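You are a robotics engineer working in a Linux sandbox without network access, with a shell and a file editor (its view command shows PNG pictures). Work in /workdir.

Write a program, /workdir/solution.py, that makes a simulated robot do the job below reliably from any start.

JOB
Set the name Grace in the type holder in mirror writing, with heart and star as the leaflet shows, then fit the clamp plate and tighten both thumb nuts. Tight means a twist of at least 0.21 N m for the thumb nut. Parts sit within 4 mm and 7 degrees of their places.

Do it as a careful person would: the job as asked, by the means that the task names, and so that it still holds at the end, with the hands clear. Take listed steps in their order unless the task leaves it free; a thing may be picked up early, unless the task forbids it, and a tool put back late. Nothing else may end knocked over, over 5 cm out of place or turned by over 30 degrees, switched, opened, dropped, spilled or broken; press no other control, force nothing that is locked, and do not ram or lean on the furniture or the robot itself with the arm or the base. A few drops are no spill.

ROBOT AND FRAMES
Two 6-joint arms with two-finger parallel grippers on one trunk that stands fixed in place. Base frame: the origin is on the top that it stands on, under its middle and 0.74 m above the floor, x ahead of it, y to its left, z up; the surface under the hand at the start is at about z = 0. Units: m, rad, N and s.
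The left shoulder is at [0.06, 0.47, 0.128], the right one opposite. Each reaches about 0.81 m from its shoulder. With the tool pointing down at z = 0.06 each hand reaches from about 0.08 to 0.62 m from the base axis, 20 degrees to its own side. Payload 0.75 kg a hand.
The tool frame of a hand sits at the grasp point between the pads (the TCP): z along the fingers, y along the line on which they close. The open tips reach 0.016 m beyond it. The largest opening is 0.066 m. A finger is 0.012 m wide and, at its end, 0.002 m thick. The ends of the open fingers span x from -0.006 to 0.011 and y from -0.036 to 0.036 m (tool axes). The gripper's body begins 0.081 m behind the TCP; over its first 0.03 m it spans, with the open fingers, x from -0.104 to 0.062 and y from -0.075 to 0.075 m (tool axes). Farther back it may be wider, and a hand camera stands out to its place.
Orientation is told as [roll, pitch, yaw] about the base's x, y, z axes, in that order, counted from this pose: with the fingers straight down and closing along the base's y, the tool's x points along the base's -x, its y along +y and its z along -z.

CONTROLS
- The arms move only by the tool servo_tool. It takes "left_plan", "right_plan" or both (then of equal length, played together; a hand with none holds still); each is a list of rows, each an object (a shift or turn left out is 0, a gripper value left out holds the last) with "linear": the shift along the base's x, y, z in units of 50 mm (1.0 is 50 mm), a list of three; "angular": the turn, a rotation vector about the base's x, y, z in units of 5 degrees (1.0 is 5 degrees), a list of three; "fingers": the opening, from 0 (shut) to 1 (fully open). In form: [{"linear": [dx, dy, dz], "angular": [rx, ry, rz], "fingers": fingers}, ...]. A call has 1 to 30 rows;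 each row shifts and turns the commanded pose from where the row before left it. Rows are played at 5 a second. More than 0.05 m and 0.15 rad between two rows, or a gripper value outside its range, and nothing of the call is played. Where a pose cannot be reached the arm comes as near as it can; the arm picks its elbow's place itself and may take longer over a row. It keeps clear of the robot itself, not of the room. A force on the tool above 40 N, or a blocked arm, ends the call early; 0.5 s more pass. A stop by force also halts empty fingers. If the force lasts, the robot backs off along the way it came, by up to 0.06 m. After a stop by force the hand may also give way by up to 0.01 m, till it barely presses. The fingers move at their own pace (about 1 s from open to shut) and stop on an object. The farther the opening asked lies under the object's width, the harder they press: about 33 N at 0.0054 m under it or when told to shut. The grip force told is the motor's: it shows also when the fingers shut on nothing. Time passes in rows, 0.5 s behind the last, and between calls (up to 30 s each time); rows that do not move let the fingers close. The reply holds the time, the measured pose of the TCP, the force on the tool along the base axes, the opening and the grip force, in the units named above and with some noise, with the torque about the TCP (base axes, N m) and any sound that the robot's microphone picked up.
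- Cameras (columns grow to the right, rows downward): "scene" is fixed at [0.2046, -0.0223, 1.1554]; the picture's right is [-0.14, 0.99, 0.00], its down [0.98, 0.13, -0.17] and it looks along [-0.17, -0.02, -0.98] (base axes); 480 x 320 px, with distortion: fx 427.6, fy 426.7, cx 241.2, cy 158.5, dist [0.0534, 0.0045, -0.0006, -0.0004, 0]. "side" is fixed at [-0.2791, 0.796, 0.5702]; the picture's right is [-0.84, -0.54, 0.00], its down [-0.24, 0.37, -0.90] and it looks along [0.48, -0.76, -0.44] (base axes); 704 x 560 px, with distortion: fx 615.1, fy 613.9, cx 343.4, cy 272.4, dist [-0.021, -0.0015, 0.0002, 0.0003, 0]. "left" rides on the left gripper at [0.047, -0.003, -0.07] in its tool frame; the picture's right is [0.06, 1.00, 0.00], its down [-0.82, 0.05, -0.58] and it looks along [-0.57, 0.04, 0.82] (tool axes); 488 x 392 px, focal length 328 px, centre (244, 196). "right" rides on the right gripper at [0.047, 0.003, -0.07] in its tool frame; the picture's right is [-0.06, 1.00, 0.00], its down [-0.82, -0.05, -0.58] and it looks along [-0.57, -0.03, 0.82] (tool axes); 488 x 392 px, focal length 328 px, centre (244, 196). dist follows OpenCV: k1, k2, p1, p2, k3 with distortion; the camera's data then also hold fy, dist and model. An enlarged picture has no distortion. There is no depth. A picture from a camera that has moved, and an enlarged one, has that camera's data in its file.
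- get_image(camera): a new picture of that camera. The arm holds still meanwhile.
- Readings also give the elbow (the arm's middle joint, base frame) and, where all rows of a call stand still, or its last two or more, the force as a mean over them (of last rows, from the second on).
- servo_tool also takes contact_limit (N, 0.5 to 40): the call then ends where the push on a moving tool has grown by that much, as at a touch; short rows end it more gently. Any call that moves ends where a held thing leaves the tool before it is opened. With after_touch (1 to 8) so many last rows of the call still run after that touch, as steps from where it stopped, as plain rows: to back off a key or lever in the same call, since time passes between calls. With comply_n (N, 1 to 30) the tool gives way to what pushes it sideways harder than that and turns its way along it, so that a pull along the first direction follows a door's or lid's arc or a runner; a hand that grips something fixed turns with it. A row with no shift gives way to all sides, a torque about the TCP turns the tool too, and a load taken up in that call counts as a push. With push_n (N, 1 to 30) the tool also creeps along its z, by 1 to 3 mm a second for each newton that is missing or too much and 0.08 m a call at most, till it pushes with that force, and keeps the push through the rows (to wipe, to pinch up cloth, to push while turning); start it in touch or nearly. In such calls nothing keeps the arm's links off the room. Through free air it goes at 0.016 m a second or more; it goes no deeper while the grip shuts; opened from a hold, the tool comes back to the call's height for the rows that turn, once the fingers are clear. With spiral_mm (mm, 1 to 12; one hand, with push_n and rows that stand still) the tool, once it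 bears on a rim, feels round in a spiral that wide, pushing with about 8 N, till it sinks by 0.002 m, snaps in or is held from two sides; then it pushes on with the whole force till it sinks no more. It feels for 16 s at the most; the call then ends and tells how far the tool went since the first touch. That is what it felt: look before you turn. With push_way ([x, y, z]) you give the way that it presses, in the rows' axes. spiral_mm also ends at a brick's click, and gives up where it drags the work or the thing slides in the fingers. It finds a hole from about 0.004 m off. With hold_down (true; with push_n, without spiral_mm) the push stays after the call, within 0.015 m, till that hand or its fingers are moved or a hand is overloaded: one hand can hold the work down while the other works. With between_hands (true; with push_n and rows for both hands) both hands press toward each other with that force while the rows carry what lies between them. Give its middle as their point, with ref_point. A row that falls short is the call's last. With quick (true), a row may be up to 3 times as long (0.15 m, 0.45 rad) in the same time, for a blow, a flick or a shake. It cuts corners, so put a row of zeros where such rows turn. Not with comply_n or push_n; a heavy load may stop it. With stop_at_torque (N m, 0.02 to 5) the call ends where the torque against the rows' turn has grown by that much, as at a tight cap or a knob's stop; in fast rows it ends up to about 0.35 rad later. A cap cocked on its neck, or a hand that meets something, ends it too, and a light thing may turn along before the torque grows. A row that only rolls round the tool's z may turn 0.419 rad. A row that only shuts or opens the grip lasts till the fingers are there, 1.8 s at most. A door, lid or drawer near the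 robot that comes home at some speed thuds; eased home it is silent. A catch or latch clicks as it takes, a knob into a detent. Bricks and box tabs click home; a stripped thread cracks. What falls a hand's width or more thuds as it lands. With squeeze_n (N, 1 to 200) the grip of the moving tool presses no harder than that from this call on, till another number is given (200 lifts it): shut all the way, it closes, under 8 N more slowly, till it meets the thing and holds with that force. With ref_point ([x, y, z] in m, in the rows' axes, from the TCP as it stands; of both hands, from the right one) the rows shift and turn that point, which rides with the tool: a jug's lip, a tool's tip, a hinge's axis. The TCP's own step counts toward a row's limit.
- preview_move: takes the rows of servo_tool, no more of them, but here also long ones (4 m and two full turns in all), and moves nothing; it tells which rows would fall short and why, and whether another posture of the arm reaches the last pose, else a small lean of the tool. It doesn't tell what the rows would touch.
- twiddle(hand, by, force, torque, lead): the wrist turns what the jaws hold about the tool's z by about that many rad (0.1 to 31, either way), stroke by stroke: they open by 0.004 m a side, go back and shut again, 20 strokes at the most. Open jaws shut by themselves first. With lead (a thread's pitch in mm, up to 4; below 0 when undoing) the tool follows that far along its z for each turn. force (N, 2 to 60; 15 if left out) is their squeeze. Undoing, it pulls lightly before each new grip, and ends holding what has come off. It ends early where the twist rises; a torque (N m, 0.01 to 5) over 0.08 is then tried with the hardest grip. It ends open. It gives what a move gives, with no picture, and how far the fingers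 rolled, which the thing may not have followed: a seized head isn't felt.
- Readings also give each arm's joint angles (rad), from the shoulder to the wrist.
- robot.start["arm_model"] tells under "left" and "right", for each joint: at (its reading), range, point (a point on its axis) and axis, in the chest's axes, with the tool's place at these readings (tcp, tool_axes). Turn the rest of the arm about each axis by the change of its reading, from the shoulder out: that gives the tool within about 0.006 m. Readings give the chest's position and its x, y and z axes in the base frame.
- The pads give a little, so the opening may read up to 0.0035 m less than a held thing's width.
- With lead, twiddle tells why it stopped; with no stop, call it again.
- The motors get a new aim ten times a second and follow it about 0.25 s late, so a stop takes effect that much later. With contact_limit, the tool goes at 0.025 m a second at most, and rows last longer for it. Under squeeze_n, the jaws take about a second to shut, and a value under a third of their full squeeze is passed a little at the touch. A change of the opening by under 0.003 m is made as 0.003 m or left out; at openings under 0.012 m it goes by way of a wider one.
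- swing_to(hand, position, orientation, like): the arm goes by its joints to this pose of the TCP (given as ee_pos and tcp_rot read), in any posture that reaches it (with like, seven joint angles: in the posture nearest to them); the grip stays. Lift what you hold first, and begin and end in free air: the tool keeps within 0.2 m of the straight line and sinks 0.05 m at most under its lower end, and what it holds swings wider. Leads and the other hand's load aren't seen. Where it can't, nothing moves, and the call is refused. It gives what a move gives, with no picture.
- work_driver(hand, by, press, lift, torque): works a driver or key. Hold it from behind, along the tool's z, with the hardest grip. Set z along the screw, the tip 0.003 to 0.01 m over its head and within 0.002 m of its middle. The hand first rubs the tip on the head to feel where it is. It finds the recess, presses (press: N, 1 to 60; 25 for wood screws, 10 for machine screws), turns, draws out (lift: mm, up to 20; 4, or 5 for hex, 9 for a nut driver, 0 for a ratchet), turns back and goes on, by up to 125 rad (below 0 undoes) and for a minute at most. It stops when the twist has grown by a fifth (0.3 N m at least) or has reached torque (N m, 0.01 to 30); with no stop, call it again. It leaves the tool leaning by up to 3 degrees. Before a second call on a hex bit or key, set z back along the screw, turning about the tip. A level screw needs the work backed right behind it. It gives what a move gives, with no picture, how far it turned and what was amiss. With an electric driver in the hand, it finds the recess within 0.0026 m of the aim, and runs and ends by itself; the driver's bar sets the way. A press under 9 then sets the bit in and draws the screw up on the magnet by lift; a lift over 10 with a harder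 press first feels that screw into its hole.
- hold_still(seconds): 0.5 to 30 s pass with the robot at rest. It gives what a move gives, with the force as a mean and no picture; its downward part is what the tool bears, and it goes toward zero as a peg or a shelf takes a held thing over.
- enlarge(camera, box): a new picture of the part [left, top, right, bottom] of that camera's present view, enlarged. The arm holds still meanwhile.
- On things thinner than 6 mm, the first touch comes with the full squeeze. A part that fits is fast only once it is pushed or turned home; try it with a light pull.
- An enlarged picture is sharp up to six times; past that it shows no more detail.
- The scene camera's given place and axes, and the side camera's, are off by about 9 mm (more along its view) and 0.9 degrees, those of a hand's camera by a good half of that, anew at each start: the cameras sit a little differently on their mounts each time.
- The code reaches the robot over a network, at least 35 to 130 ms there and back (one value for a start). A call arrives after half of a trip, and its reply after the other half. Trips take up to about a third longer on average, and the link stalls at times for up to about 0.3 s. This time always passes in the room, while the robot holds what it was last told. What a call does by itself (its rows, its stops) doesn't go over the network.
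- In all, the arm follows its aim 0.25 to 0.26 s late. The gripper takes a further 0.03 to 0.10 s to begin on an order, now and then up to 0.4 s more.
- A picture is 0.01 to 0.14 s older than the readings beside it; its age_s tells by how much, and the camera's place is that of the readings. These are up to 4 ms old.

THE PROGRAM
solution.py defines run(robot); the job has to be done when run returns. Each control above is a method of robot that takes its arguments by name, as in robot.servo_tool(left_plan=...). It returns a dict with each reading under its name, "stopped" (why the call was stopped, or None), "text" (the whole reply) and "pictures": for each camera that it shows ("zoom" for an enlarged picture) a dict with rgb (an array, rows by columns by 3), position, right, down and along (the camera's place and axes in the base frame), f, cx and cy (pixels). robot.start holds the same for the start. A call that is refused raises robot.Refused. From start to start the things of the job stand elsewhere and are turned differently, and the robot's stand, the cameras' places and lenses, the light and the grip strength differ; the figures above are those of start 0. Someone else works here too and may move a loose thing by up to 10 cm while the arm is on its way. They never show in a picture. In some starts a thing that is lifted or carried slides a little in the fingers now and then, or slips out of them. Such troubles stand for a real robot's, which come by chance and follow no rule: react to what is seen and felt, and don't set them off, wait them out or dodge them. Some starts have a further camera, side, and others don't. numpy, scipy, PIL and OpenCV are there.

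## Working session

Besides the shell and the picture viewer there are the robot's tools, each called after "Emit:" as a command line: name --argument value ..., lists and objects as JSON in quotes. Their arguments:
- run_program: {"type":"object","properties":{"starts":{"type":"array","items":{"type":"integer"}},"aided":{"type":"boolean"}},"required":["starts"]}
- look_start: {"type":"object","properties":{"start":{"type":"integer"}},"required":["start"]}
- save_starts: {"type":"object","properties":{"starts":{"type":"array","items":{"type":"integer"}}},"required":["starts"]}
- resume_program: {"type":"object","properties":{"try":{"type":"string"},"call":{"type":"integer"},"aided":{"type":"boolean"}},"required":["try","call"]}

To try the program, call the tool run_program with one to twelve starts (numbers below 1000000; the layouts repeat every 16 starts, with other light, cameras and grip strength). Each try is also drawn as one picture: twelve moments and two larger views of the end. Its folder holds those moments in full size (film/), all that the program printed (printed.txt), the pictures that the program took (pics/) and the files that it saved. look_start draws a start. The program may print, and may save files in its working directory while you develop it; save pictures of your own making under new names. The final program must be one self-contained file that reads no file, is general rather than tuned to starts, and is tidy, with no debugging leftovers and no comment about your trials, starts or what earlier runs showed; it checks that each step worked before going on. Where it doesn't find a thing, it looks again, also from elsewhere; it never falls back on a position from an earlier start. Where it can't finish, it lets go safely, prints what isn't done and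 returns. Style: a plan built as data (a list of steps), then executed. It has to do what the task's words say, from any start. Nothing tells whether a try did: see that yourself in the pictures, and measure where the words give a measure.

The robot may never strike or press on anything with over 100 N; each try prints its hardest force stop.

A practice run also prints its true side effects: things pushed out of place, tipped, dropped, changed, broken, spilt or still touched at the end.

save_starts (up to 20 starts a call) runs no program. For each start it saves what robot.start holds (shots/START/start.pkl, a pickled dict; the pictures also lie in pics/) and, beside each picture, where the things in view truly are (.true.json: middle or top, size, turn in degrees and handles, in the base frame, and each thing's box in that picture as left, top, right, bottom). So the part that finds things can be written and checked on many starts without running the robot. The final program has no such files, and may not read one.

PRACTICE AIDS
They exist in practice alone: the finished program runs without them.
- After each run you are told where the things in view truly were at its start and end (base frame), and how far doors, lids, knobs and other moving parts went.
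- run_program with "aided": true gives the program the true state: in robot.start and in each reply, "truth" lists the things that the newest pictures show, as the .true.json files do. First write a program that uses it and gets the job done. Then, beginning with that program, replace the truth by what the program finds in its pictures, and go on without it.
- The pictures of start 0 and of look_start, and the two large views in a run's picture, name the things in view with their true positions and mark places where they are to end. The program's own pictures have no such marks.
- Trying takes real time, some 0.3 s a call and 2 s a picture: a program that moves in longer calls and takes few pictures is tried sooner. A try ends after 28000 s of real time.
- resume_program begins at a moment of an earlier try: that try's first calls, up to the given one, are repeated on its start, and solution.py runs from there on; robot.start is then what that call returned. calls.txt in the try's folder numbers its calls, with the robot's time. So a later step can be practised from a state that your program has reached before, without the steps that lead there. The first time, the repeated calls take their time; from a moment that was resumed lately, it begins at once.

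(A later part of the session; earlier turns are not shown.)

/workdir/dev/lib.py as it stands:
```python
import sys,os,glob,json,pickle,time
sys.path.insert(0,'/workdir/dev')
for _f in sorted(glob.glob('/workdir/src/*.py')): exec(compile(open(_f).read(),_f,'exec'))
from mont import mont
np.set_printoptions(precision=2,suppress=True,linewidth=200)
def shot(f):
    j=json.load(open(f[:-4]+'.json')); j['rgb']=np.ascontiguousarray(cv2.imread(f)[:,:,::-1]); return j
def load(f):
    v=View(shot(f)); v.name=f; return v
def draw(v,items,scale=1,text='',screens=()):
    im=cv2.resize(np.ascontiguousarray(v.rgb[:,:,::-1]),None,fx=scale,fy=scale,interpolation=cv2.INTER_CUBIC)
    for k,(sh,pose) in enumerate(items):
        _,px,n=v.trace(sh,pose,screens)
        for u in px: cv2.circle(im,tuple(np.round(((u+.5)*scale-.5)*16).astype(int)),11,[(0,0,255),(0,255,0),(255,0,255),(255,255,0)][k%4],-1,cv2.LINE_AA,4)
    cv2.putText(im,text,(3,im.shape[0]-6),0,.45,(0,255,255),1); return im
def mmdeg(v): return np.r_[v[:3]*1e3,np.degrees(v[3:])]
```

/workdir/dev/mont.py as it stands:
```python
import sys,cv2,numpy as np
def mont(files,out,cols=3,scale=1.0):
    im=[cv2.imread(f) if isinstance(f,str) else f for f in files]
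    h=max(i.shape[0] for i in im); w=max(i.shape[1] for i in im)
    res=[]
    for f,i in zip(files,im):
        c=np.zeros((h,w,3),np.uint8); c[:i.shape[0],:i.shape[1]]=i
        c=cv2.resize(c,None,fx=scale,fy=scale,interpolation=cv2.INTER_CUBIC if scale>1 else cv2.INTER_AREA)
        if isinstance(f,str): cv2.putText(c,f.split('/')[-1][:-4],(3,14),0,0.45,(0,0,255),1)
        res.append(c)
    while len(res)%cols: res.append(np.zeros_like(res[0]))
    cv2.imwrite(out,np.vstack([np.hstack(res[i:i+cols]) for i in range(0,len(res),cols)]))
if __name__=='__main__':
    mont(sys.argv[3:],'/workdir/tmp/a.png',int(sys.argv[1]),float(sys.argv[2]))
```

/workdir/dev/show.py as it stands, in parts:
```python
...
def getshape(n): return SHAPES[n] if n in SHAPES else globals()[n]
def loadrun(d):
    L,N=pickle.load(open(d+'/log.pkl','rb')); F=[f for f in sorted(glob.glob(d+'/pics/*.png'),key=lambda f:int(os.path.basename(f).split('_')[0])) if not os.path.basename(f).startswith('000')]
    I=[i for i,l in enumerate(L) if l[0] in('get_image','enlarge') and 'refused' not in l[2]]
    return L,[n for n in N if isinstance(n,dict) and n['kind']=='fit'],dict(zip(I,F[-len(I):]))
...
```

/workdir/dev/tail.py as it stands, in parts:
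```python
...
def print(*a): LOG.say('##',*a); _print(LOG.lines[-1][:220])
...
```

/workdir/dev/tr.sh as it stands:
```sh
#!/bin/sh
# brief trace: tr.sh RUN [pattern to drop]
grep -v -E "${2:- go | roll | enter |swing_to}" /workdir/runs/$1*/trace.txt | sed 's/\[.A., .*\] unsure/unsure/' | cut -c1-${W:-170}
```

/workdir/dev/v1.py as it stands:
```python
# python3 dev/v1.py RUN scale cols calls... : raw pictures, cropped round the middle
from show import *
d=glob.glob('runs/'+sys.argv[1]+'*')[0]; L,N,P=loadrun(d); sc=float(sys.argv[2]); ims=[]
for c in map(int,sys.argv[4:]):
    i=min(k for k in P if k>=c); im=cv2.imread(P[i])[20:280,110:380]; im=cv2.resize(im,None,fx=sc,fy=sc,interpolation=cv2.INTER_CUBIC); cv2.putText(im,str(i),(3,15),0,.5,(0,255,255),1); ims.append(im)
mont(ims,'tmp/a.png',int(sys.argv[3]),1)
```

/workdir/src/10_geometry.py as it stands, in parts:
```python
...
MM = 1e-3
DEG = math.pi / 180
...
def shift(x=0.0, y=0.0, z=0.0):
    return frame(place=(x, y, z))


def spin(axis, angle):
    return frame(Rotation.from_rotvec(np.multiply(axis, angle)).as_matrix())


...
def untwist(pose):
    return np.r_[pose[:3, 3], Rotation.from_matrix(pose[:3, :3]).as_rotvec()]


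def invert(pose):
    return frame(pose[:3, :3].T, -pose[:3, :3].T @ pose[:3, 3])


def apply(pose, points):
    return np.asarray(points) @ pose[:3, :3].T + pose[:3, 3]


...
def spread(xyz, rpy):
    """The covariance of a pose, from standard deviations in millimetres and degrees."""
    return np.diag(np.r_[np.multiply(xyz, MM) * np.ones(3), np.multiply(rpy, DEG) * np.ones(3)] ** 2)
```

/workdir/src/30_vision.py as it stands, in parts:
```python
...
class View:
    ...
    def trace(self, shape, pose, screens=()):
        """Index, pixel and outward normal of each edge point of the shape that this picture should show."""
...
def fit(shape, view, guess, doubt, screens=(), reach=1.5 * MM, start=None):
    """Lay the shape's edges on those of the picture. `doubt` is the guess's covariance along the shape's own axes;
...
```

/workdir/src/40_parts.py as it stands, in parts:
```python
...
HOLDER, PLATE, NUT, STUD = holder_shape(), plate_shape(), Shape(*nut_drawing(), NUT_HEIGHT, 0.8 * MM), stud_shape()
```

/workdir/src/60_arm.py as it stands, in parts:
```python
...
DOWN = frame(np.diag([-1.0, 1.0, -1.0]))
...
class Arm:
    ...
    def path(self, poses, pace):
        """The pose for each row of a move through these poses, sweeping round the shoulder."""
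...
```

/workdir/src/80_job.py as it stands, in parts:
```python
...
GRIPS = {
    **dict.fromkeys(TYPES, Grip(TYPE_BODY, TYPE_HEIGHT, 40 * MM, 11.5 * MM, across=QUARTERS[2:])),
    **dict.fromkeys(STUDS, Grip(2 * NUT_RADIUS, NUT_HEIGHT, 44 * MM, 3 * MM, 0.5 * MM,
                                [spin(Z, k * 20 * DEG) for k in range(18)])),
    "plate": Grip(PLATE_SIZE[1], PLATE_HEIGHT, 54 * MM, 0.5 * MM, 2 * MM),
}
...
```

```bash
cd /workdir && cat src/50_map.py src/60_arm.py
```

```text
# ------------------------------------------------------------------ the map

# A picture, who took it, where its carrier was read to be, how that reading errs, and the camera's pose on it.
Sight = namedtuple("Sight", "view sensor reading lever mount")


class Map:
    """One Kalman filter over the poses of the things and the errors of the arms and cameras that see them."""

    def __init__(self):
        self.slots, self.poses = {}, {}
        self.errors, self.covariance = np.zeros(0), np.zeros((0, 0))

    def enter(self, name, covariance):
        """Give an entry this uncertainty, untied from all the others."""
        if name not in self.slots:
            self.slots[name] = len(self.errors) + np.arange(len(covariance))
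            self.errors = np.r_[self.errors, np.zeros(len(covariance))]
            self.covariance = block_diag(self.covariance, covariance)
        self.fade(name, 0, covariance)

    def fade(self, name, kept, covariance):
        """Keep only this part of what is known of an entry; the rest returns to the given uncertainty."""
        slot = self.slots[name]
        self.errors[slot] *= kept
        self.covariance[slot] *= kept
        self.covariance[:, slot] *= kept
        self.covariance[np.ix_(slot, slot)] += (1 - kept ** 2) * covariance

    def loosen(self, name, covariance):
        self.covariance[np.ix_(self.slots[name], self.slots[name])] += covariance

    def put(self, name, pose, doubt):
        self.poses[name] = pose
        self.enter(name, doubt)

    def put_on(self, base, name, offset, doubt):
        """Enter a thing by its pose on another one, whose uncertainty it shares."""
        self.put(name, self.poses[base] @ offset, doubt)
        carry, back = np.eye(len(self.errors)), invert(offset)
        lever = np.kron(np.eye(2), back[:3, :3])
        lever[:3, 3:] = np.cross(np.eye(3), back[:3, 3]) @ back[:3, :3]
        carry[np.ix_(self.slots[name], self.slots[base])] = lever
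        self.covariance = carry @ self.covariance @ carry.T

    def error_of(self, sensor, lever):
        """How far the truth lies from a reading. The lever holds a matrix for each entry that it depends on."""
        return sum(matrix @ self.errors[self.slots[sensor, part]] for part, matrix in lever.items())

    def carrier(self, sight):
        """The true pose of what carried the camera."""
        return moved(sight.reading, self.error_of(sight.sensor, sight.lever))

    def camera(self, sight):
        return self.carrier(sight) @ sight.mount

    def expect(self, name, sight):
        """The thing's pose before the camera, its uncertainty, and how it depends on the entries."""
        pose, carrier = self.poses[name], self.carrier(sight)
        along = np.kron(np.eye(2), pose[:3, :3].T)
        along[:3, 3:] = pose[:3, :3].T @ np.cross(np.eye(3), carrier[:3, 3] - pose[:3, 3])
        slope = np.zeros((6, len(self.errors)))
        slope[:, self.slots[name]] = np.eye(6)
        for part, matrix in sight.lever.items():
            slope[:, self.slots[sight.sensor, part]] = -along @ matrix
        doubt = slope @ self.covariance @ slope.T + spread(0.1, 0.15)
        return invert(carrier @ sight.mount) @ pose, doubt, slope

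    def sighted(self, name, sight, pose, doubt):
        """Enter a thing anew of which a picture shows only the direction and the yaw."""
        camera = self.camera(sight)
        ray = unit(apply(invert(pose), camera[:3, 3]))
        information = block_diag((np.eye(3) - np.outer(ray, ray)) / (2.5 * MM) ** 2, np.diag(Z / (2.5 * DEG) ** 2))
        self.put(name, pose, doubt + spread((200, 200, 0), (0, 0, 30)))
        self.learn(name, sight, Fit(invert(camera) @ pose, 1.0, 0, information))

    def learn(self, name, sight, found):
        """Take in a fit that was made with the expected pose and its uncertainty."""
        guess, doubt, slope = self.expect(name, sight)
        tie = self.covariance @ slope.T
        self.errors += tie @ np.linalg.solve(doubt, untwist(invert(guess) @ found.pose))
        self.covariance -= tie @ np.linalg.solve(np.eye(6) + found.information @ doubt, found.information) @ tie.T
        self.covariance = (self.covariance + self.covariance.T) / 2
        for thing in self.poses:
            self.poses[thing] = self.poses[thing] @ twist(self.errors[self.slots[thing]])
            self.errors[self.slots[thing]] = 0


# ------------------------------------------------------------------ the arms

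DOWN = frame(np.diag([-1.0, 1.0, -1.0]))
JOINTS = [0, 1, 3, 4, 5, 6]
# How far friction holds each joint behind its command, and how much that grows with the hand's radius.
FRICTION_LAG, LAG_GROWTH = np.array([(2.5, 7.5, 5.5, 2, 3.5, 1.8), (0, 27, 0, 0, 0, 0)]) * 1e-3
SMALLEST_TURN, MOST_SAG = 1.5e-3, 0.08
LOCAL_ERROR = spread(1, 0.3)
FULL_OPENING = 66 * MM
FAST, SLOW = 28 * MM, 6 * MM
NEAREST, REACH = 0.158, 0.56


class Trouble(Exception):
    """A step did not work as meant."""


class Blocked(Trouble):
    """The hand rests on something before it is down."""


class Arm:
    """An arm with its gripper and camera. Poses given to it are true ones, as far as the map knows them.
    `command` is the pose that the robot was last told, `sag` how far the joints come to rest short of it,
    `load` the name of what the fingers hold and `hold` its pose in the tool's frame."""

    def __init__(self, robot, world, side):
        self.robot, self.world, self.side = robot, world, side
        model, chest = robot.start["arm_model"][side], np.array(robot.start["chest position"])
        self.zero = np.array(model["at"])[JOINTS]
        self.pivots, self.axes = np.array(model["point"])[JOINTS] + chest, unit(np.array(model["axis"])[JOINTS])
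        self.rest = frame(squared(model["tool_axes"]), model["tcp"] + chest)
        self.shoulder = self.pivots[1] * (1, 1, 0)
        offsets, reach = np.diag((np.array([2, 1.5, 1.5, 3, 2.5, 2.5]) * DEG) ** 2), self.chain(self.zero)[1][:3]
        world.enter((side, "joints"), np.linalg.inv(np.linalg.inv(offsets) + reach.T @ reach / (5 * MM) ** 2))
        world.enter((side, "tool"), spread(3, 0.3))
        world.enter((side, "local"), LOCAL_ERROR)
        self.note(robot.start)
        self.command = level(self.reading[:3, 3], yaw_of(self.reading @ DOWN)) @ DOWN
        self.aim, self.sag = self.angles, self.solve(self.command, self.angles, true=False) - self.angles
        self.told_mount = invert(self.reading) @ View(robot.start["pictures"][side]).told
        self.mount = self.told_mount
        self.load, self.hold, self.adrift = None, np.eye(4), False

    def chain(self, angles):
        """The tool's pose at these joint angles, and its Jacobian."""
        turns = Rotation.from_rotvec(self.axes * (angles - self.zero)[:, None]).as_matrix()
        pose, axes, pivots = np.eye(4), [], []
        for turn, axis, pivot in zip(turns, self.axes, self.pivots):
            axes.append(pose[:3, :3] @ axis)
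            pivots.append(apply(pose, pivot))
            pose = pose @ frame(turn, pivot - turn @ pivot)
        pose = pose @ self.rest
        return pose, np.c_[np.cross(axes, pose[:3, 3] - pivots), axes].T

    def lever(self, pose, jacobian):
        """How each of the arm's errors moves the tool."""
        return {"joints": jacobian, "tool": np.kron(np.eye(2), pose[:3, :3]), "local": np.eye(6)}

    def solve(self, pose, angles, true=True):
        """The joint readings, near the given ones, at which the tool has this true (or read) pose."""
        for _ in range(30):
            reading, jacobian = self.chain(angles)
            miss = gap(moved(reading, true * self.world.error_of(self.side, self.lever(reading, jacobian))), pose)
            step = np.linalg.solve(jacobian.T @ jacobian + 1e-6 * np.eye(6), jacobian.T @ miss)
            angles = angles + step * 0.3 / max(0.3, abs(step).max())
            if abs(step).max() < 1e-4:
                break
        return angles

    def note(self, reply):
        """Take in the readings of a reply."""
        turn = Rotation.from_euler("xyz", reply[self.side + "_tcp_rot"]).as_matrix()
        self.reading = frame(turn, reply[self.side + "_ee_pos"]) @ DOWN
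        self.angles = self.solve(self.reading, np.array(reply[self.side + "_joint angles"])[JOINTS], true=False)
        self.opening = reply[self.side + "_gripper_width"]
        self.force = np.linalg.norm(reply[self.side + "_ft_force"])
        self.torque = -self.reading[:3, 2] @ reply[self.side + "_ft_torque"]

    @property
    def pose(self):
        return moved(self.reading, self.world.error_of(self.side, self.lever(*self.chain(self.angles))))

    @property
    def wrist(self):
        """The point of the wrist's axis that lies beside the tool's origin, in the tool's frame."""
        return shift(*-self.world.errors[self.world.slots[self.side, "tool"]][:2])

    def doubt(self, name, pose):
        """How far off a thing would seem to be, as a standard deviation, with the tool at this pose."""
        reading, jacobian = self.chain(self.solve(pose, self.angles))
        sight = Sight(None, self.side, reading, self.lever(reading, jacobian), self.mount)
        return math.sqrt(np.diag(self.world.expect(name, sight)[1])[:3].max())

    def polar(self, pose):
        """Radius, bearing and height about the shoulder's axis, and the tool's turn relative to that bearing."""
        x, y, z = pose[:3, 3] - self.shoulder
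        bearing = math.atan2(y, x)
        return np.r_[math.hypot(x, y), bearing, z, untwist(spin(Z, -bearing) @ pose @ DOWN)[3:]]

    def from_polar(self, polar):
        return level(self.shoulder, polar[1]) @ twist(np.r_[polar[0], 0, polar[2:]]) @ DOWN

    def path(self, poses, pace):
        """The pose for each row of a move through these poses, sweeping round the shoulder."""
        path = [self.pose]
        for pose in poses:
            start, end = self.polar(path[-1]), self.polar(pose)
            turn = np.linalg.norm(end[3:] - start[3:] + Z * (end[1] - start[1]))
            count = max(1, math.ceil(np.linalg.norm(gap(path[-1], pose)[:3]) / pace), math.ceil(turn / 0.12))
            path += [self.from_polar(polar) for polar in np.linspace(start, end, count + 1)[1:]]
        return path[1:]

    def reaches(self, *poses):
        """Whether the arm can go through these poses with something to spare."""
        if not NEAREST < self.polar(poses[-1] @ shift(z=-0.1))[0] < REACH:
            return False
        angles, readings = self.angles, []
        for pose in self.path(poses, 80 * MM):
            angles = self.solve(pose, angles)
            readings.append(self.chain(angles + self.sag)[0])
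        readings = [self.command] + readings[::-math.ceil(len(readings) / 30)][::-1]
        rows = [row_of(gap(*pair)) for pair in zip(readings, readings[1:])]
        try:
            return "every row is in reach" in self.robot.preview_move(**{self.side + "_plan": rows})["text"]
        except self.robot.Refused:
            return False

    def move(self, *poses, pace=FAST, opening=None, touching=False):
        """Go through the poses. Each joint is led by its lag, given time to arrive and then left slack.
        Raises Trouble if the robot ends the move early."""
        if self.adrift:
            self.settle()
        before, self.aim, commands, heading = self.reading, self.angles, [], np.zeros(6)
        for pose in self.path(poses, pace):
            last, self.aim = self.aim, self.solve(pose, self.aim)
            change = np.clip((self.aim - last) / SMALLEST_TURN, -1, 1)
            heading = np.where(change * heading > 0, np.clip(heading + change, -1, 1), change)
            commands.append(self.aim + (FRICTION_LAG + LAG_GROWTH * self.polar(pose)[0]) * heading)
        stopped = self.play(self.rows(commands + [commands[-1]] * (2 if pace > SLOW else 1) + [self.aim], opening))
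        way, miss = gap(before, self.reading), gap(self.chain(self.aim)[0], self.reading)
        kept = math.exp(-np.linalg.norm(way[:3]) / 0.4 - np.linalg.norm(way[3:]) / 3 - 0.05 * touching)
        self.world.fade((self.side, "local"), kept, LOCAL_ERROR)
        if stopped:
            raise Trouble(f"the {self.side} arm was stopped: {stopped}")
        if not touching:
            astray = np.linalg.norm(miss[:3]) > 5 * MM or np.linalg.norm(miss[3:]) > DEG
            self.sag = np.clip(self.sag + (self.aim - self.angles) * (1 if astray else 0.5), -MOST_SAG, MOST_SAG)

    def lower(self, pose, depths):
        """Go so many millimetres under a pose, deeper and deeper, till the hand is held up. Gives the last aim."""
        for depth in depths:
            aim = shift(z=-depth * MM) @ pose
            self.move(aim, pace=SLOW, touching=True)
            if gap(aim, self.pose)[2] > 2.5 * MM:
                break
        return aim

    def settle(self):
        """Tell the robot outright the pose that it is in, so that its command is known again."""
        command = self.chain(self.angles + self.sag)[0]
        turn = Rotation.from_matrix((command @ DOWN)[:3, :3]).as_euler("xyz")
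        with suppress(self.robot.Refused):
            reply = self.robot.swing_to(hand=self.side, position=command[:3, 3].tolist(), orientation=turn.tolist(),
                                        like=np.insert(self.angles, 2, 0).tolist())
            self.note(reply)
            if not reply["stopped"]:
                self.command, self.adrift = command, False

    def roll(self, angle, **options):
        """Turn the wrist alone, about the tool's z."""
        halves = [self.aim + np.eye(6)[5] * angle * part for part in (0.5, 1)]
        self.aim = halves[1]
        if self.play(self.rows(halves, turn=0.44 if "quick" in options else 0.148), **options):
            self.aim = np.r_[halves[1][:5], self.angles[5]]

    def grip(self, opening):
        self.play([row_of(np.zeros(6), opening)])

    def rows(self, commands, opening=None, turn=0.148):
        """The rows that take the joints through these angles."""
        rows = []
        for angles in commands:
            step = gap(self.command, self.chain(angles + self.sag)[0])
            parts = math.ceil(max(np.linalg.norm(step[:3]) / 0.048, np.linalg.norm(step[3:]) / turn, 1))
            rows += [row_of(step / parts, opening)] * parts
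            self.command = moved(self.command, step)
        return rows

    def play(self, rows, **options):
        """Gives the reason if the robot ends the rows early. It then goes on from where the arm is."""
        for first in range(0, len(rows), 30):
            reply = self.robot.servo_tool(**{self.side + "_plan": rows[first:first + 30]}, **options)
            self.note(reply)
            if reply["stopped"] or "out of reach" in reply["text"]:
                self.aim, self.command, self.adrift = self.angles, self.chain(self.angles + self.sag / 2)[0], True
            if reply["stopped"]:
                return reply["stopped"]
        return None

    def look(self):
        """A picture by the hand's camera, with the fingers left out."""
        view = View(self.robot.get_image(camera=self.side)["pictures"][self.side])
        self.reading = view.told @ invert(self.told_mount)
        self.angles = self.solve(self.reading, self.angles, true=False)
        for body in finger_bodies(self.opening):
            view.blank(apply(invert(self.mount), body))
        return Sight(view, self.side, self.reading, self.lever(*self.chain(self.angles)), self.mount)

    def calibrate(self):
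        """Find how the camera sits on the hand from the outline of the fingers. Tells whether that worked."""
        view, fingers = View(self.robot.get_image(camera=self.side)["pictures"][self.side]), finger_shape(self.opening)
        told = invert(self.told_mount)
        starts = [shift(*np.multiply(offset, MM)) @ told for offset in product((-6, 0, 6), (-6, 0, 6), (-14, 0, 14))]
        fits = [fit(fingers, view, told, spread(6, 0.35), reach=7 * MM, start=start) for start in starts]
        found = max(fits, key=lambda found: found.count)
        self.mount = invert(found.pose)
        return found.share > 0.8


def row_of(step, opening=None):
    row = {"linear": (step[:3] / 0.05).tolist(), "angular": (step[3:] / (5 * DEG)).tolist()}
    return row if opening is None else {**row, "fingers": min(1.0, opening / FULL_OPENING)}
```

```bash
cd /workdir && cat > dev/slips.py <<'E'
from lib import *
for d in sorted(glob.glob('runs/0[2345]*')):
    try: L,N=pickle.load(open(d+'/log.pkl','rb'))
    except Exception as e: continue
    for i,l in enumerate(L):
        s=l[2].get('stopped')
        if s and 'left the tool' in s:
            side='left' if 'left hand' in s else 'right'
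            st=[n for n in N if isinstance(n,dict) and n['kind']=='state' and n['call']<=i]
            if not st: continue
            try: S=pickle.loads(st[-1]['state'])
            except Exception as e: print(d,e); continue
            H=S['world']['poses'].get('holder')
            p=np.array(l[2][side+'_ee_pos'])
            # path length since grip
            j=i; way=0
            while j>0 and not(L[j][0]=='servo_tool' and L[j][1].get(side+'_plan',[{}])[0].get('fingers')==0): j-=1
            P=[np.array(x[2][side+'_ee_pos']) for x in L[j:i+1] if side+'_ee_pos' in x[2]]
            way=sum(math.dist(a,b) for a,b in zip(P,P[1:]))
            print(d[5:],i,st[-1]['step'][-10:],side,(apply(invert(H),p)*1e3).round() if H is not None else p,'calls since grip',i-j,'t %.1f'%(l[2]['time']-L[j][2].get('time',0)),'way %.0f'%(way*1e3))
E
python3 dev/slips.py
```

```text
024_start2 538 he far nut right [-93.   8.  49.] calls since grip 70 t 324.7 way 681
030_start64 1078 e near nut right [108.   3.  23.] calls since grip 2 t 5.8 way 1
033_start79 133 the type C left [-106. -108.   50.] calls since grip 5 t 4.7 way 194
033_start90 299 the type R right [-153. -142.   73.] calls since grip 3 t 3.7 way 71
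033_start90 486 lamp plate right [-71. 101.  71.] calls since grip 3 t 3.7 way 79
034_start102 292 the type R right [-92. -47.  64.] calls since grip 3 t 3.6 way 94
034_start103 64  type star right [-114. -143.   65.] calls since grip 3 t 3.7 way 103
034_start110 188 the type A right [-102. -191.   66.] calls since grip 3 t 3.6 way 90
035_start103 34  type star right [-115. -143.   64.] calls since grip 3 t 3.9 way 103
035_start103 143  type star left [-477.  -20.   55.] calls since grip 6 t 6.4 way 151
042_start114 274 the type R left [-251. -162.   56.] calls since grip 4 t 4.0 way 84
042_start115 259 the type A left [-242.  -46.   57.] calls since grip 4 t 4.5 way 145
042_start116 422 lamp plate right [-3.  6. 53.] calls since grip 3 t 6.2 way 254
043_start121 359 type heart right [-122. -173.   63.] calls since grip 3 t 3.7 way 86
043_start124 69  type star right [-140.  -16.   64.] calls since grip 3 t 3.5 way 87
043_start124 392 the type G left [-262.   15.   59.] calls since grip 4 t 3.7 way 88
043_start124 437 the type G left [-192.  -45.   31.] calls since grip 4 t 4.2 way 158
043_start125 306 the type G left [-179. -158.   11.] calls since grip 4 t 4.2 way 148
044_start129 233 the type R left [-286.  -78.   57.] calls since grip 4 t 3.7 way 89
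044_start129 444 lamp plate right [-1. -5. 53.] calls since grip 3 t 4.7 way 201
044_start133 232 the type A left [-123.   78.    7.] calls since grip 4 t 4.7 way 204
044_start137 82 the type E left [-272. -118.   54.] calls since grip 4 t 4.0 way 101
048_start140 70  type star right [-141.  -20.   64.] calls since grip 3 t 3.7 way 91
048_start141 317 the type G right [45. -4. 49.] calls since grip 5 t 7.0 way 252
048_start143 184 the type A left [-312.  -57.   63.] calls since grip 4 t 3.3 way 64
048_start143 223 the type A left [-257.  -63.   60.] calls since grip 4 t 4.0 way 109
048_start143 524 the type G left [-139.  -99.   59.] calls since grip 4 t 4.4 way 147
048_start144 77  type star right [-55. 101.  60.] calls since grip 3 t 3.4 way 71
048_start145 309 the type G right [ -64. -160.   68.] calls since grip 3 t 3.7 way 115
048_start145 405 the type G left [-531.  -34.   19.] calls since grip 10 t 10.5 way 410
048_start148 133 the type E right [-106.  -38.   67.] calls since grip 3 t 3.5 way 91
050_start144 361 the type C right [-49.  87.  59.] calls since grip 3 t 3.4 way 75
050_start150 679 type heart right [46. -2. 62.] calls since grip 3 t 3.6 way 42
```

```bash
cd /workdir && W=200 sh dev/tr.sh 050_start147 " roll |swing_to" | awk '/STEP fit the clamp/{f=1} f' | head -70
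```

```text
1406 t2158 STEP fit the clamp plate
1411 t2166   go r plate [ 2.   0.  26.8] miss [-0.7  0.7 -0.9 -0.3  0.2  0. ] F [1.3, -1.3, 0.0] PL0.78
1414 t2169   go r plate [ 2.   0.  16.8] miss [ 0.6  1.  -0.4 -0.   0.1  0.1] F [-0.9, -0.6, -0.4] PL0.77
1417 t2172   go r plate [ 2.   0.  16.8] miss [ 1.   0.5  0.1 -0.   0.   0.2] F [-0.3, 0.6, -0.2] PL0.76
1420 t2175   pick right plate True [ -3.   -0.1 -17.    0.3  -0.3  -0.2] 0.0437
1422 t2178   hover PL0.78 PL0.79 st0.92 E0.87 C0.91 A0.94 R0.89 rowX [-54.7 -36.9 -20.9  -3.2  14.9  32.9  52.1]
1424 t2181   go r holder [ 0.  0. 22.] miss [-1.5  0.5  0.4 -0.  -0.2  0. ] F [0.5, 2.8, -2.6] PL0.80 st0.95 E0.89 C0.90 A0.94 R0.88
1424 t2181   enter [ 0.4  0.  16. ]
1426 t2184 ## fit the clamp plate: dropped on purpose at [-0. -0. 19.]
1451 t2203   take_in unsure set() room [0.06 0.15] [array([0.16, 0.  ]), array([0.34, 0.37])] 
1461 t2236   go r plate [ 2.   0.  26.8] miss [-1.4 -0.1 -4.5 -3.1  0.6 -0.2] F [0.6, 0.6, -0.2] PL0.70 PL0.75
1463 t2240   go r plate [ 2.   0.  26.8] miss [-6.   0.3  0.6  2.1  0.4  0.2] F [0.2, 1.2, -0.2] PL0.62 PL0.79
1465 t2245   go r plate [ 2.   0.  26.8] miss [ 0.2 -0.4 -1.1 -0.3  0.1 -0.2] F [0.3, -1.2, -1.6] PL0.72 PL0.75
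1468 t2251   go r plate [ 2.   0.  18.1] miss [ 0.6 -0.4  0.8  0.1  0.1  0.1] F [0.8, 0.2, -0.6] PL0.75 PL0.81
1471 t2256   go r plate [ 2.   0.  17.4] miss [ 1.6 -0.7  1.1 -0.  -0.2  0.1] F [-0.1, -0.9, -1.2] PL0.74 PL0.75
1474 t2266 ## fit the clamp plate: plate is not seen in the hand
1480 t2274   hover PL0.64 PL0.65 st0.60 E0.25 C0.22 A0.16 R0.84 rowX [-54.8 -36.9 -20.9  -3.2  14.9  32.9  52.1]
1482 t2276   go r holder [ 0.  0. 22.] miss [-1.4  0.2  2.9  0.6  0.6 -0. ] F [0.8, 0.1, -4.2] PL0.67 PL0.69 st0.71 E0.11 C0.15 A0.12 R0.84
1484 t2278   go r holder [ 0.  0. 22.] miss [-0.3 -0.2  0.8  0.6  0.7  0.2] F [-0.3, -0.9, -3.5] PL0.69 PL0.69 st0.88 E0.34 C0.10 A0.15 R0.80
1484 t2278   enter [ 0.4  0.  16. ]
1486 t2280   go r holder [ 0.4  0.  18. ] miss [-0.9 -1.2  2.2  0.8  2.1  0. ] F [-1.9, -2.3, -3.1] PL0.69 PL0.70 st0.83 E0.34 C0.14 A0.14 R0.43
1488 t2282   go r holder [ 0.4  0.  18. ] miss [-0.5  0.1  0.6  0.4  2.   0. ] F [-1.5, -3.3, -4.0] PL0.69 PL0.69 st0.87 E0.49 C0.17 A0.17 R0.47
1490 t2284   go r holder [ 0.4  0.  18. ] miss [-0.5  0.2 -0.6  0.4  1.1 -0.3] F [-1.0, 0.8, -3.5] PL0.73 PL0.73 st0.82 E0.48 C0.16 A0.13 R0.42
1492 t2286   go r holder [ 0.4  0.  12.6] miss [ 0.1  0.3  1.8 -0.1  0.3 -0.2] F [0.5, -0.1, 0.4] PL0.69 PL0.77 st0.81 E0.68 C0.08 A0.30 R0.31
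1494 t2288   go r holder [0.  1.5 7. ] miss [-0.1 -0.9  7.9 -0.1  0.  -0.2] F [-3.2, -4.8, 5.4] PL0.73 PL0.76 st0.71 E0.58 C0.10 A0.13 R0.43
1496 t2290   go r holder [0. 1. 7.] miss [-3.  -1.5  2.7  0.8 -0.1 -0.3] F [0.9, 2.1, 3.1] PL0.61 PL0.71 st0.61 E0.75 C0.00 A0.27 R0.71
1498 t2293   go r holder [0. 1. 1.] miss [-4.5 -1.   7.6  0.4  0.6 -0.5] F [1.0, 2.6, 8.8] PL0.51 PL0.65 st0.55 E0.93 C0.50 A0.32 R0.78
1502 t2297 ## fit the clamp plate: plate does not sit right
1511 t2310   go r plate [ 2.   0.  26.8] miss [ 1.2 -2.7  2.   0.2  0.7 -0.5] F [0.8, 0.6, 0.5] PL0.88
1513 t2311   go r plate [ 2.   0.  26.8] miss [ 1.3 -0.7 -0.7 -0.2  0.3 -0.1] F [1.7, 1.9, 0.7] PL0.86
1516 t2314   go r plate [ 2.   0.  18.3] miss [ 1.1 -0.5  0.7 -0.1  0.1  0.2] F [1.7, 2.6, -0.2] PL0.86
1519 t2316   go r plate [ 2.   0.  17.4] miss [ 1.1  0.3  0.8  0.1 -0.1  0.1] F [-0.3, -0.6, -0.3] PL0.89
1522 t2319   pick right plate True [ -3.2  -0.  -18.4   0.2  -0.1  -0.1] 0.0437
1524 t2322   hover PL0.53 PL0.88 st0.86 E0.78 C0.18 A0.19 R0.47 rowX [-54.7 -37.  -20.9  -3.2  15.   32.9  52.2]
1526 t2324   go r holder [ 0.  0. 22.] miss [-0.5  0.5  0.8 -0.   0.1 -0.4] F [0.5, 1.5, -2.8] PL0.83 st0.93 E0.77 C0.29 A0.23 R0.51
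1526 t2324   enter [ 0.4  0.  16. ]
1528 t2326   go r holder [ 0.4  0.  18. ] miss [ 0.2 -0.2  1.3  0.2 -0.1 -0. ] F [1.5, 0.0, -2.4] PL0.74 PL0.74 st0.85 E0.78 C0.20 A0.21 R0.46
1530 t2327   go r holder [ 0.4  0.  18. ] miss [ 0.   0.1  0.8  0.1 -0.5 -0. ] F [0.0, -0.4, -2.9] PL0.79 PL0.90 st0.88 E0.77 C0.24 A0.23 R0.42
1532 t2330   go r holder [ 0.4  0.  12.6] miss [-0.7  1.2  0.2  0.1  0.2  0. ] F [1.1, 1.8, 0.1] PL0.83 st0.82 E0.79 C0.26 A0.17 R0.41
1534 t2331   go r holder [0.  1.5 7. ] miss [-0.7 -0.2  5.8  0.2  0.4  0. ] F [-3.3, -4.4, 4.2] PL0.82 st0.73 E0.75 C0.20 A0.12 R0.34
1536 t2333   go r holder [0. 1. 7.] miss [-0.7  0.3  5.8  0.1  0.5 -0. ] F [-2.4, -5.5, 5.0] PL0.84 st0.83 E0.75 C0.19 A0.11 R0.37
1538 t2335   go r holder [0. 0. 7.] miss [-0.7  1.3  5.7  0.2  0.5  0. ] F [-0.9, -2.8, 5.2] PL0.84 st0.73 E0.76 C0.21 A0.14 R0.42
1540 t2336   go r holder [0. 2. 7.] miss [-0.5 -0.8  5.6  0.2  0.2 -0. ] F [-3.6, -4.1, 3.0] PL0.84 st0.73 E0.76 C0.21 A0.16 R0.37
1542 t2338   go r holder [ 0. -1.  7.] miss [-0.7  2.2  5.6  0.2 -0.2 -0.1] F [0.5, -2.8, 1.7] PL0.87 st0.73 E0.75 C0.23 A0.12 R0.34
1542 t2338 ## fit the clamp plate: the plate does not go over the types
1548 t2345   hover PL0.78 PL0.79 st0.92 E0.77 C0.20 A0.18 R0.43 rowX [-54.8 -37.  -20.9  -3.2  15.   32.9  52.2]
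1550 t2348   go r holder [ 0.  0. 22.] miss [ 0.2  0.5  1.3  0.5 -0.2 -0.2] F [-0.8, -0.2, -3.2] PL0.92 st0.91 E0.78 C0.17 A0.22 R0.44
1550 t2348   enter [ 0.4  0.  16. ]
1552 t2349   go r holder [ 0.4  0.  18. ] miss [-0.1 -0.8  0.8  0.2 -0.1 -0.2] F [-0.4, -1.8, -3.0] PL0.85 st0.76 E0.75 C0.14 A0.15 R0.47
1554 t2351   go r holder [ 0.4  0.  18. ] miss [-0.1 -1.  -0.6 -0.   0.1 -0. ] F [-0.4, 0.0, -3.2] PL0.91 st0.82 E0.79 C0.18 A0.19 R0.43
1556 t2352   go r holder [ 0.4  0.  18. ] miss [-0.2  0.4  1.3  0.2 -0.4  0.2] F [0.2, 0.2, -2.7] PL0.82 st0.87 E0.77 C0.20 A0.20 R0.44
1558 t2354   go r holder [ 0.4  0.  12.6] miss [-1.4  0.8  0.2 -0.2 -0.1  0.2] F [0.4, 2.0, 0.0] PL0.85 st0.69 E0.71 C0.20 A0.22 R0.35
1560 t2356   go r holder [0.  1.5 7. ] miss [-1.3 -0.3  4.9 -0.3  0.1  0. ] F [-3.0, -3.2, 4.3] PL0.83 st0.69 E0.71 C0.22 A0.17 R0.39
1562 t2357   go r holder [0. 1. 7.] miss [-1.2  0.3  4.7 -0.6  0.2  0. ] F [-2.3, -3.8, 8.8] PL0.80 PL0.84 st0.71 E0.71 C0.18 A0.21 R0.44
1564 t2360   go r holder [0. 0. 7.] miss [-1.3  1.3  5.   0.5 -0.1  0.1] F [-1.5, -4.2, 1.9] PL0.85 st0.70 E0.69 C0.17 A0.16 R0.48
1566 t2361   go r holder [0. 2. 7.] miss [-0.9 -0.7  5.2  0.  -0.1  0.1] F [-4.1, -5.4, 3.9] PL0.78 PL0.79 st0.67 E0.70 C0.21 A0.22 R0.47
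1568 t2363   go r holder [ 0. -1.  7.] miss [-0.9  2.3  5.3  0.8 -0.2  0.1] F [-1.4, -3.7, 4.5] PL0.81 st0.71 E0.68 C0.21 A0.20 R0.46
1568 t2363 ## fit the clamp plate: the plate does not go over the types
1574 t2370   hover PL0.82 st0.91 E0.79 C0.26 A0.25 R0.41 rowX [-54.9 -37.  -20.9  -3.2  15.   32.9  52.2]
1576 t2372   go r holder [ 0.  0. 22.] miss [-0.7  1.1 -0.7 -0.4 -0.1 -0.1] F [0.6, 1.1, -2.8] PL0.80 PL0.83 st0.83 E0.73 C0.18 A0.19 R0.50
1576 t2372   enter [ 0.4  0.  16. ]
1578 t2374   go r holder [ 0.4  0.  18. ] miss [-0.9  0.8  1.  -0.2  0.2 -0.2] F [1.1, 0.5, -3.7] PL0.79 PL0.86 st0.75 E0.71 C0.18 A0.19 R0.49
1580 t2376   go r holder [ 0.4  0.  18. ] miss [-1.4  0.3  0.8  0.4  0.  -0.2] F [0.7, 2.1, -2.3] PL0.78 PL0.85 st0.75 E0.72 C0.18 A0.18 R0.46
1582 t2378   go r holder [ 0.4  0.  18. ] miss [-0.8 -0.9  1.4  0.1 -0.2 -0.2] F [0.2, 0.4, -2.0] PL0.93 st0.82 E0.76 C0.19 A0.17 R0.50
1584 t2379   go r holder [ 0.4  0.  18. ] miss [ 1.  -0.6  0.  -0.1 -0.4 -0.1] F [0.3, -0.2, -3.5] PL0.94 st0.72 E0.73 C0.27 A0.16 R0.53
1586 t2381   go r holder [ 0.4  0.  12.6] miss [-0.4  0.6  0.2  0.1 -0.1  0.1] F [0.2, 0.5, -2.3] PL0.89 st0.60 E0.69 C0.24 A0.23 R0.39
1588 t2383   go r holder [0.  1.5 7. ] miss [-1.1 -0.5  5.5 -0.2  0.3 -0.1] F [-2.7, -3.1, 6.7] PL0.87 st0.68 E0.70 C0.18 A0.14 R0.43
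1590 t2384   go r holder [0. 1. 7.] miss [-1.2 -0.   5.2 -0.1 -0.1 -0.1] F [-2.5, -2.5, 7.5] PL0.87 st0.67 E0.68 C0.19 A0.16 R0.38
1592 t2386   go r holder [0. 0. 7.] miss [-1.5  1.   5.1  0.3 -0.1 -0. ] F [-0.5, -1.7, 2.7] PL0.89 st0.67 E0.65 C0.20 A0.17 R0.38
1594 t2388   go r holder [0. 2. 7.] miss [-1.6 -1.   5.1 -0.1 -0.2 -0. ] F [-3.5, -1.9, 7.9] PL0.88 st0.69 E0.64 C0.18 A0.17 R0.42
```

```bash
cd /workdir && python3 dev/v1.py 050_start147 1.1 4 1462 1470 1474 1480 1500 1510 1524 1548
```

```text
(no output)
```

View /workdir/tmp/a.png

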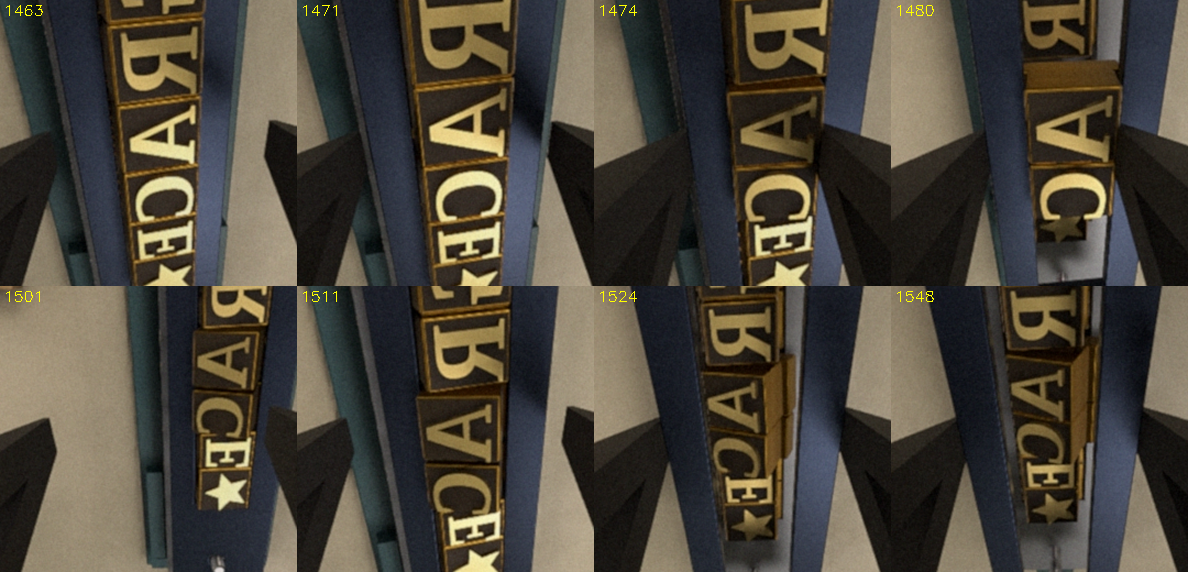

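```bash
cd /workdir && python3 - <<'E'
import sys; sys.path.insert(0,'dev')
from show import *
L,N,P=loadrun(glob.glob('runs/050_start147*')[0])
for i in range(1466,1476): print(i,L[i][0],L[i][2].get('right_gripper_width'),L[i][2].get('right_ee_pos'),L[i][2].get('right_tcp_rot'),L[i][2].get('right_ft_force'))
for n in N:
    if 1455<=n['call']<=1475: print(n['call'],n['shape'],round(n['fit'][1],2),n['fit'][2],mmdeg(untwist(DOWN@invert(load(P[n['call']]).told)@np.eye(4)))[:0],mmdeg(untwist(load(P[n['call']]).told@n['fit'][0])).round(1))
E
python3 dev/show.py 050_start147 1457 1471 0.8 3 >/dev/null
python3 - <<'E'
import sys; sys.path.insert(0,'/workdir/dev')
from lib import *
W=[]
for d in sorted(glob.glob('/workdir/runs/04*')+glob.glob('/workdir/runs/050*')):
    try: t=open(d+'/trace.txt').read()
    except: continue
    for l in t.split('\n'):
        if ' pick ' in l and 'True' in l:
            p=l.split(); name=l.split(' pick ')[1].split(' True')[0].split(' ',1)[1]
            W.append((name,round(float(p[-1])*1e3,1)))
from collections import defaultdict
D=defaultdict(list)
for n,w in W: D[n].append(w)
for n in sorted(D): print(n,round(GRIPS[n].width*1e3,1),len(D[n]),min(D[n]),np.median(D[n]),max(D[n]))
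E
```

```text
1466 servo_tool 0.054 [0.2581, -0.1366, 0.0533] [0.162, 0.04, 1.583] [-0.4, -0.8, -0.6]
1467 servo_tool 0.054 [0.2566, -0.1363, 0.0455] [0.171, 0.038, 1.59] [0.8, 0.2, -0.6]
1468 get_image None None None None
1469 servo_tool 0.047 [0.2567, -0.1361, 0.0464] [0.171, 0.038, 1.59] [-1.0, -1.6, -1.0]
1470 servo_tool 0.047 [0.2567, -0.1352, 0.0447] [0.166, 0.035, 1.588] [-0.1, -0.9, -1.2]
1471 get_image None None None None
1472 servo_tool 0.0322 [0.2606, -0.1373, 0.0458] [0.161, 0.038, 1.585] [2.6, -4.8, -1.0]
1473 servo_tool 0.0314 [0.2624, -0.1385, 0.0502] [0.162, 0.051, 1.586] [3.0, 0.3, -6.0]
1474 get_image None None None None
1475 servo_tool 0.0314 [0.2625, -0.1385, 0.0503] [0.162, 0.051, 1.586] [3.0, 1.6, -4.7]
1456 PLATE 0.9 251 [] [ 253.6 -150.6   33.     5.3    9.1   89.8]
1459 PLATE 0.76 177 [] [ 252.5 -151.7   30.7    4.2    9.4   90. ]
1461 PLATE 0.7 166 [] [ 250.8 -149.3   33.5    5.4   10.7   90.4]
1461 PLATE 0.75 202 [] [ 250.8 -146.4   33.7    8.1   12.4   90.2]
1463 PLATE 0.62 153 [] [ 250.7 -147.3   33.1    7.    12.    90.3]
1463 PLATE 0.79 210 [] [ 250.6 -141.8   31.7    6.3   10.2   90.5]
1465 PLATE 0.72 187 [] [ 250.9 -141.1   32.5    6.4   10.3   90.5]
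1465 PLATE 0.75 194 [] [ 250.9 -140.9   33.     8.5   12.5   90.2]
1468 PLATE 0.75 189 [] [ 250.3 -140.7   31.9    6.4   10.2   90.6]
1468 PLATE 0.81 200 [] [ 250.4 -143.3   31.7    5.5    9.2   90.7]
1471 PLATE 0.74 182 [] [ 250.4 -140.7   31.7    6.3   10.1   90.6]
1471 PLATE 0.75 179 [] [ 250.5 -143.    31.8    5.3    9.    90.7]
1474 PLATE 0.23 63 [] [ 256.7 -144.3   36.8    5.3   10.7   90.6]
1474 PLATE 0.38 101 [] [ 258.5 -144.4   36.9    5.    11.6   94.6]
A 20.8 88 17.7 20.2 20.3
A on its end 23.0 2 17.8 17.9 18.0
A on its head 26.0 2 18.0 18.0 18.0
A on its side 26.0 8 20.2 23.9 26.3
C 20.8 86 19.8 20.05 20.3
C on its side 26.0 2 20.2 22.7 25.2
E 20.8 93 19.8 20.0 20.4
E on its end 23.0 4 14.2 14.2 14.2
E on its head 26.0 3 14.4 14.4 14.4
G 20.8 84 20.0 20.2 20.3
G on its end 23.0 3 17.0 17.0 22.3
G on its side 26.0 6 20.0 20.0 24.9
R 20.8 82 19.9 20.2 20.3
far nut 28.0 44 26.2 26.7 27.0
far nut on its head 28.0 2 26.5 26.5 26.5
far nut on its rim 28.0 6 26.1 26.9 26.9
heart 20.8 77 20.0 20.2 20.3
heart on its side 26.0 4 20.2 20.2 23.5
near nut 28.0 40 26.2 26.5 27.0
plate 43.7 40 43.5 43.6 43.8
star 20.8 77 20.0 20.2 20.3
star on its side 26.0 4 20.0 20.3 25.2
```

View /workdir/tmp/a.png

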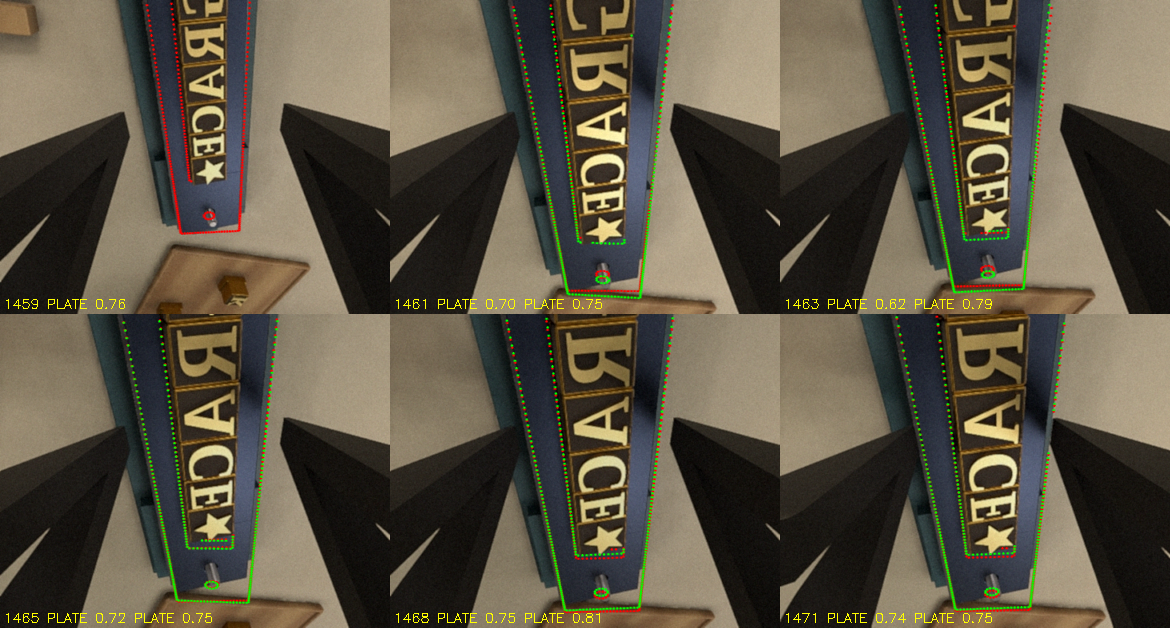

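```bash
cd /workdir && cat > dev/p1.py <<'E'
from show import *
L,N,P=loadrun(glob.glob('runs/050_start147*')[0])
for i in (1456,1471):
    T=L[i][2].get('truth'); 
    print([t for t in T if 'plate' in str(t.get('name'))])
for i in (1456,1459,1461,1465,1471):
    n=[n for n in N if n['call']==i][0]; v=load(P[i]); v.clear=cv2.imdecode(n['clear'],0); scr=[(getshape(s),p) for s,p in n['screens']]
    g=n['fit'][0]; out=[]
    for roll in (-15,0,10,15,20,25):
        best=None
        for dz,dy in product((-3,0,3,6),(-3,0,3)):
            f=fit(PLATE,v,g,spread((5,5,6),(18,3,3)),scr,3*MM,g@shift(0,dy*MM,dz*MM)@spin(X,roll*DEG*np.sign(1)))
            if best is None or f.count>best.count: best=f
        print(i,roll,round(best.share,2),best.count,mmdeg(untwist(invert(g)@best.pose)).round(1))
E
python3 dev/p1.py
```

```text
[{'name': 'clamp plate', 'centre': [0.251, -0.15, 0.029], 'size': [0.231, 0.044, 0.005], 'yaw': -90.0, 'tilt': 0, 'foot_top_z': [0.026, 0.031]}, {'name': 'plate rest', 'centre': [0.339, -0.271, 0.007], 'size': [0.192, 0.06, 0.014], 'yaw': -101.0, 'tilt': 0, 'foot_top_z': [0.0, 0.014]}]
[{'name': 'clamp plate', 'centre': [0.251, -0.15, 0.029], 'size': [0.231, 0.044, 0.005], 'yaw': -90.0, 'tilt': 0, 'foot_top_z': [0.026, 0.031]}, {'name': 'plate rest', 'centre': [0.339, -0.271, 0.007], 'size': [0.192, 0.06, 0.014], 'yaw': -101.0, 'tilt': 0, 'foot_top_z': [0.0, 0.014]}]
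1456 -15 0.9 256 [ 1.9 -0.  -0.  -0.   0.   0. ]
1456 0 0.89 255 [ 1.9 -0.  -0.1 -0.1 -0.1  0. ]
1456 10 0.89 249 [ 1.3 -0.  -0.1 -0.  -0.   0. ]
1456 15 0.89 249 [ 2. -0. -0.  0.  0.  0.]
1456 20 0.89 253 [ 2.  -0.  -0.1 -0.1  0.   0. ]
1456 25 0.91 247 [-0.3  0.   0.   0.2  0.1 -0. ]
1459 -15 0.88 203 [-1.9 -0.5 -2.2 -4.2 -1.6  0.2]
1459 0 0.79 223 [-9.1  1.5 12.2 16.8  0.  -0. ]
1459 10 0.79 223 [-9.   1.5 12.2 16.8  0.  -0. ]
1459 15 0.77 218 [-8.9  1.5 12.2 16.7 -0.1  0. ]
1459 20 0.75 217 [-6.6  1.5 12.2 16.7 -0.   0. ]
1459 25 0.88 203 [-1.9 -0.5 -2.2 -4.2 -1.6  0.2]
1461 -15 0.69 200 [ 0.5  0.2  0.7 -7.6 -0.6  0.1]
1461 0 0.79 206 [ 5.7  0.1  0.4  3.  -0.8  0.2]
1461 10 0.79 206 [ 5.8  0.1  0.4  3.  -0.8  0.2]
1461 15 0.79 205 [ 5.7  0.1  0.4  3.  -0.8  0.2]
1461 20 0.8 208 [ 5.7  0.1  0.4  3.1 -0.8  0.2]
1461 25 0.8 209 [ 5.7  0.1  0.4  3.  -0.8  0.2]
1465 -15 0.76 198 [ 3.5 -1.1 -3.8 -6.   0.  -0. ]
1465 0 0.76 198 [ 0.3  0.1  0.5  3.   0.1 -0.1]
1465 10 0.76 198 [ 0.4  0.1  0.5  3.1  0.  -0.1]
1465 15 0.77 199 [ 0.3  0.1  0.5  3.   0.1 -0.1]
1465 20 0.77 201 [ 0.3  0.1  0.5  3.   0.1 -0.1]
1465 25 0.77 201 [ 0.2  0.1  0.5  3.   0.1 -0.1]
1471 -15 0.81 199 [-0.1 -0.8 -2.5 -6.9  0.3 -0. ]
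1471 0 0.76 181 [-2.2 -0.  -0.  -0.6 -0.1  0. ]
1471 10 0.62 184 [  1.9   0.5   3.9 -19.1   0.   -0. ]
1471 15 0.71 181 [ 2.2 -0.  -0.  -1.  -0.   0. ]
1471 20 0.71 181 [ 2.2 -0.  -0.  -1.  -0.   0. ]
1471 25 0.71 180 [ 2.3 -0.  -0.  -1.1  0.   0. ]
```

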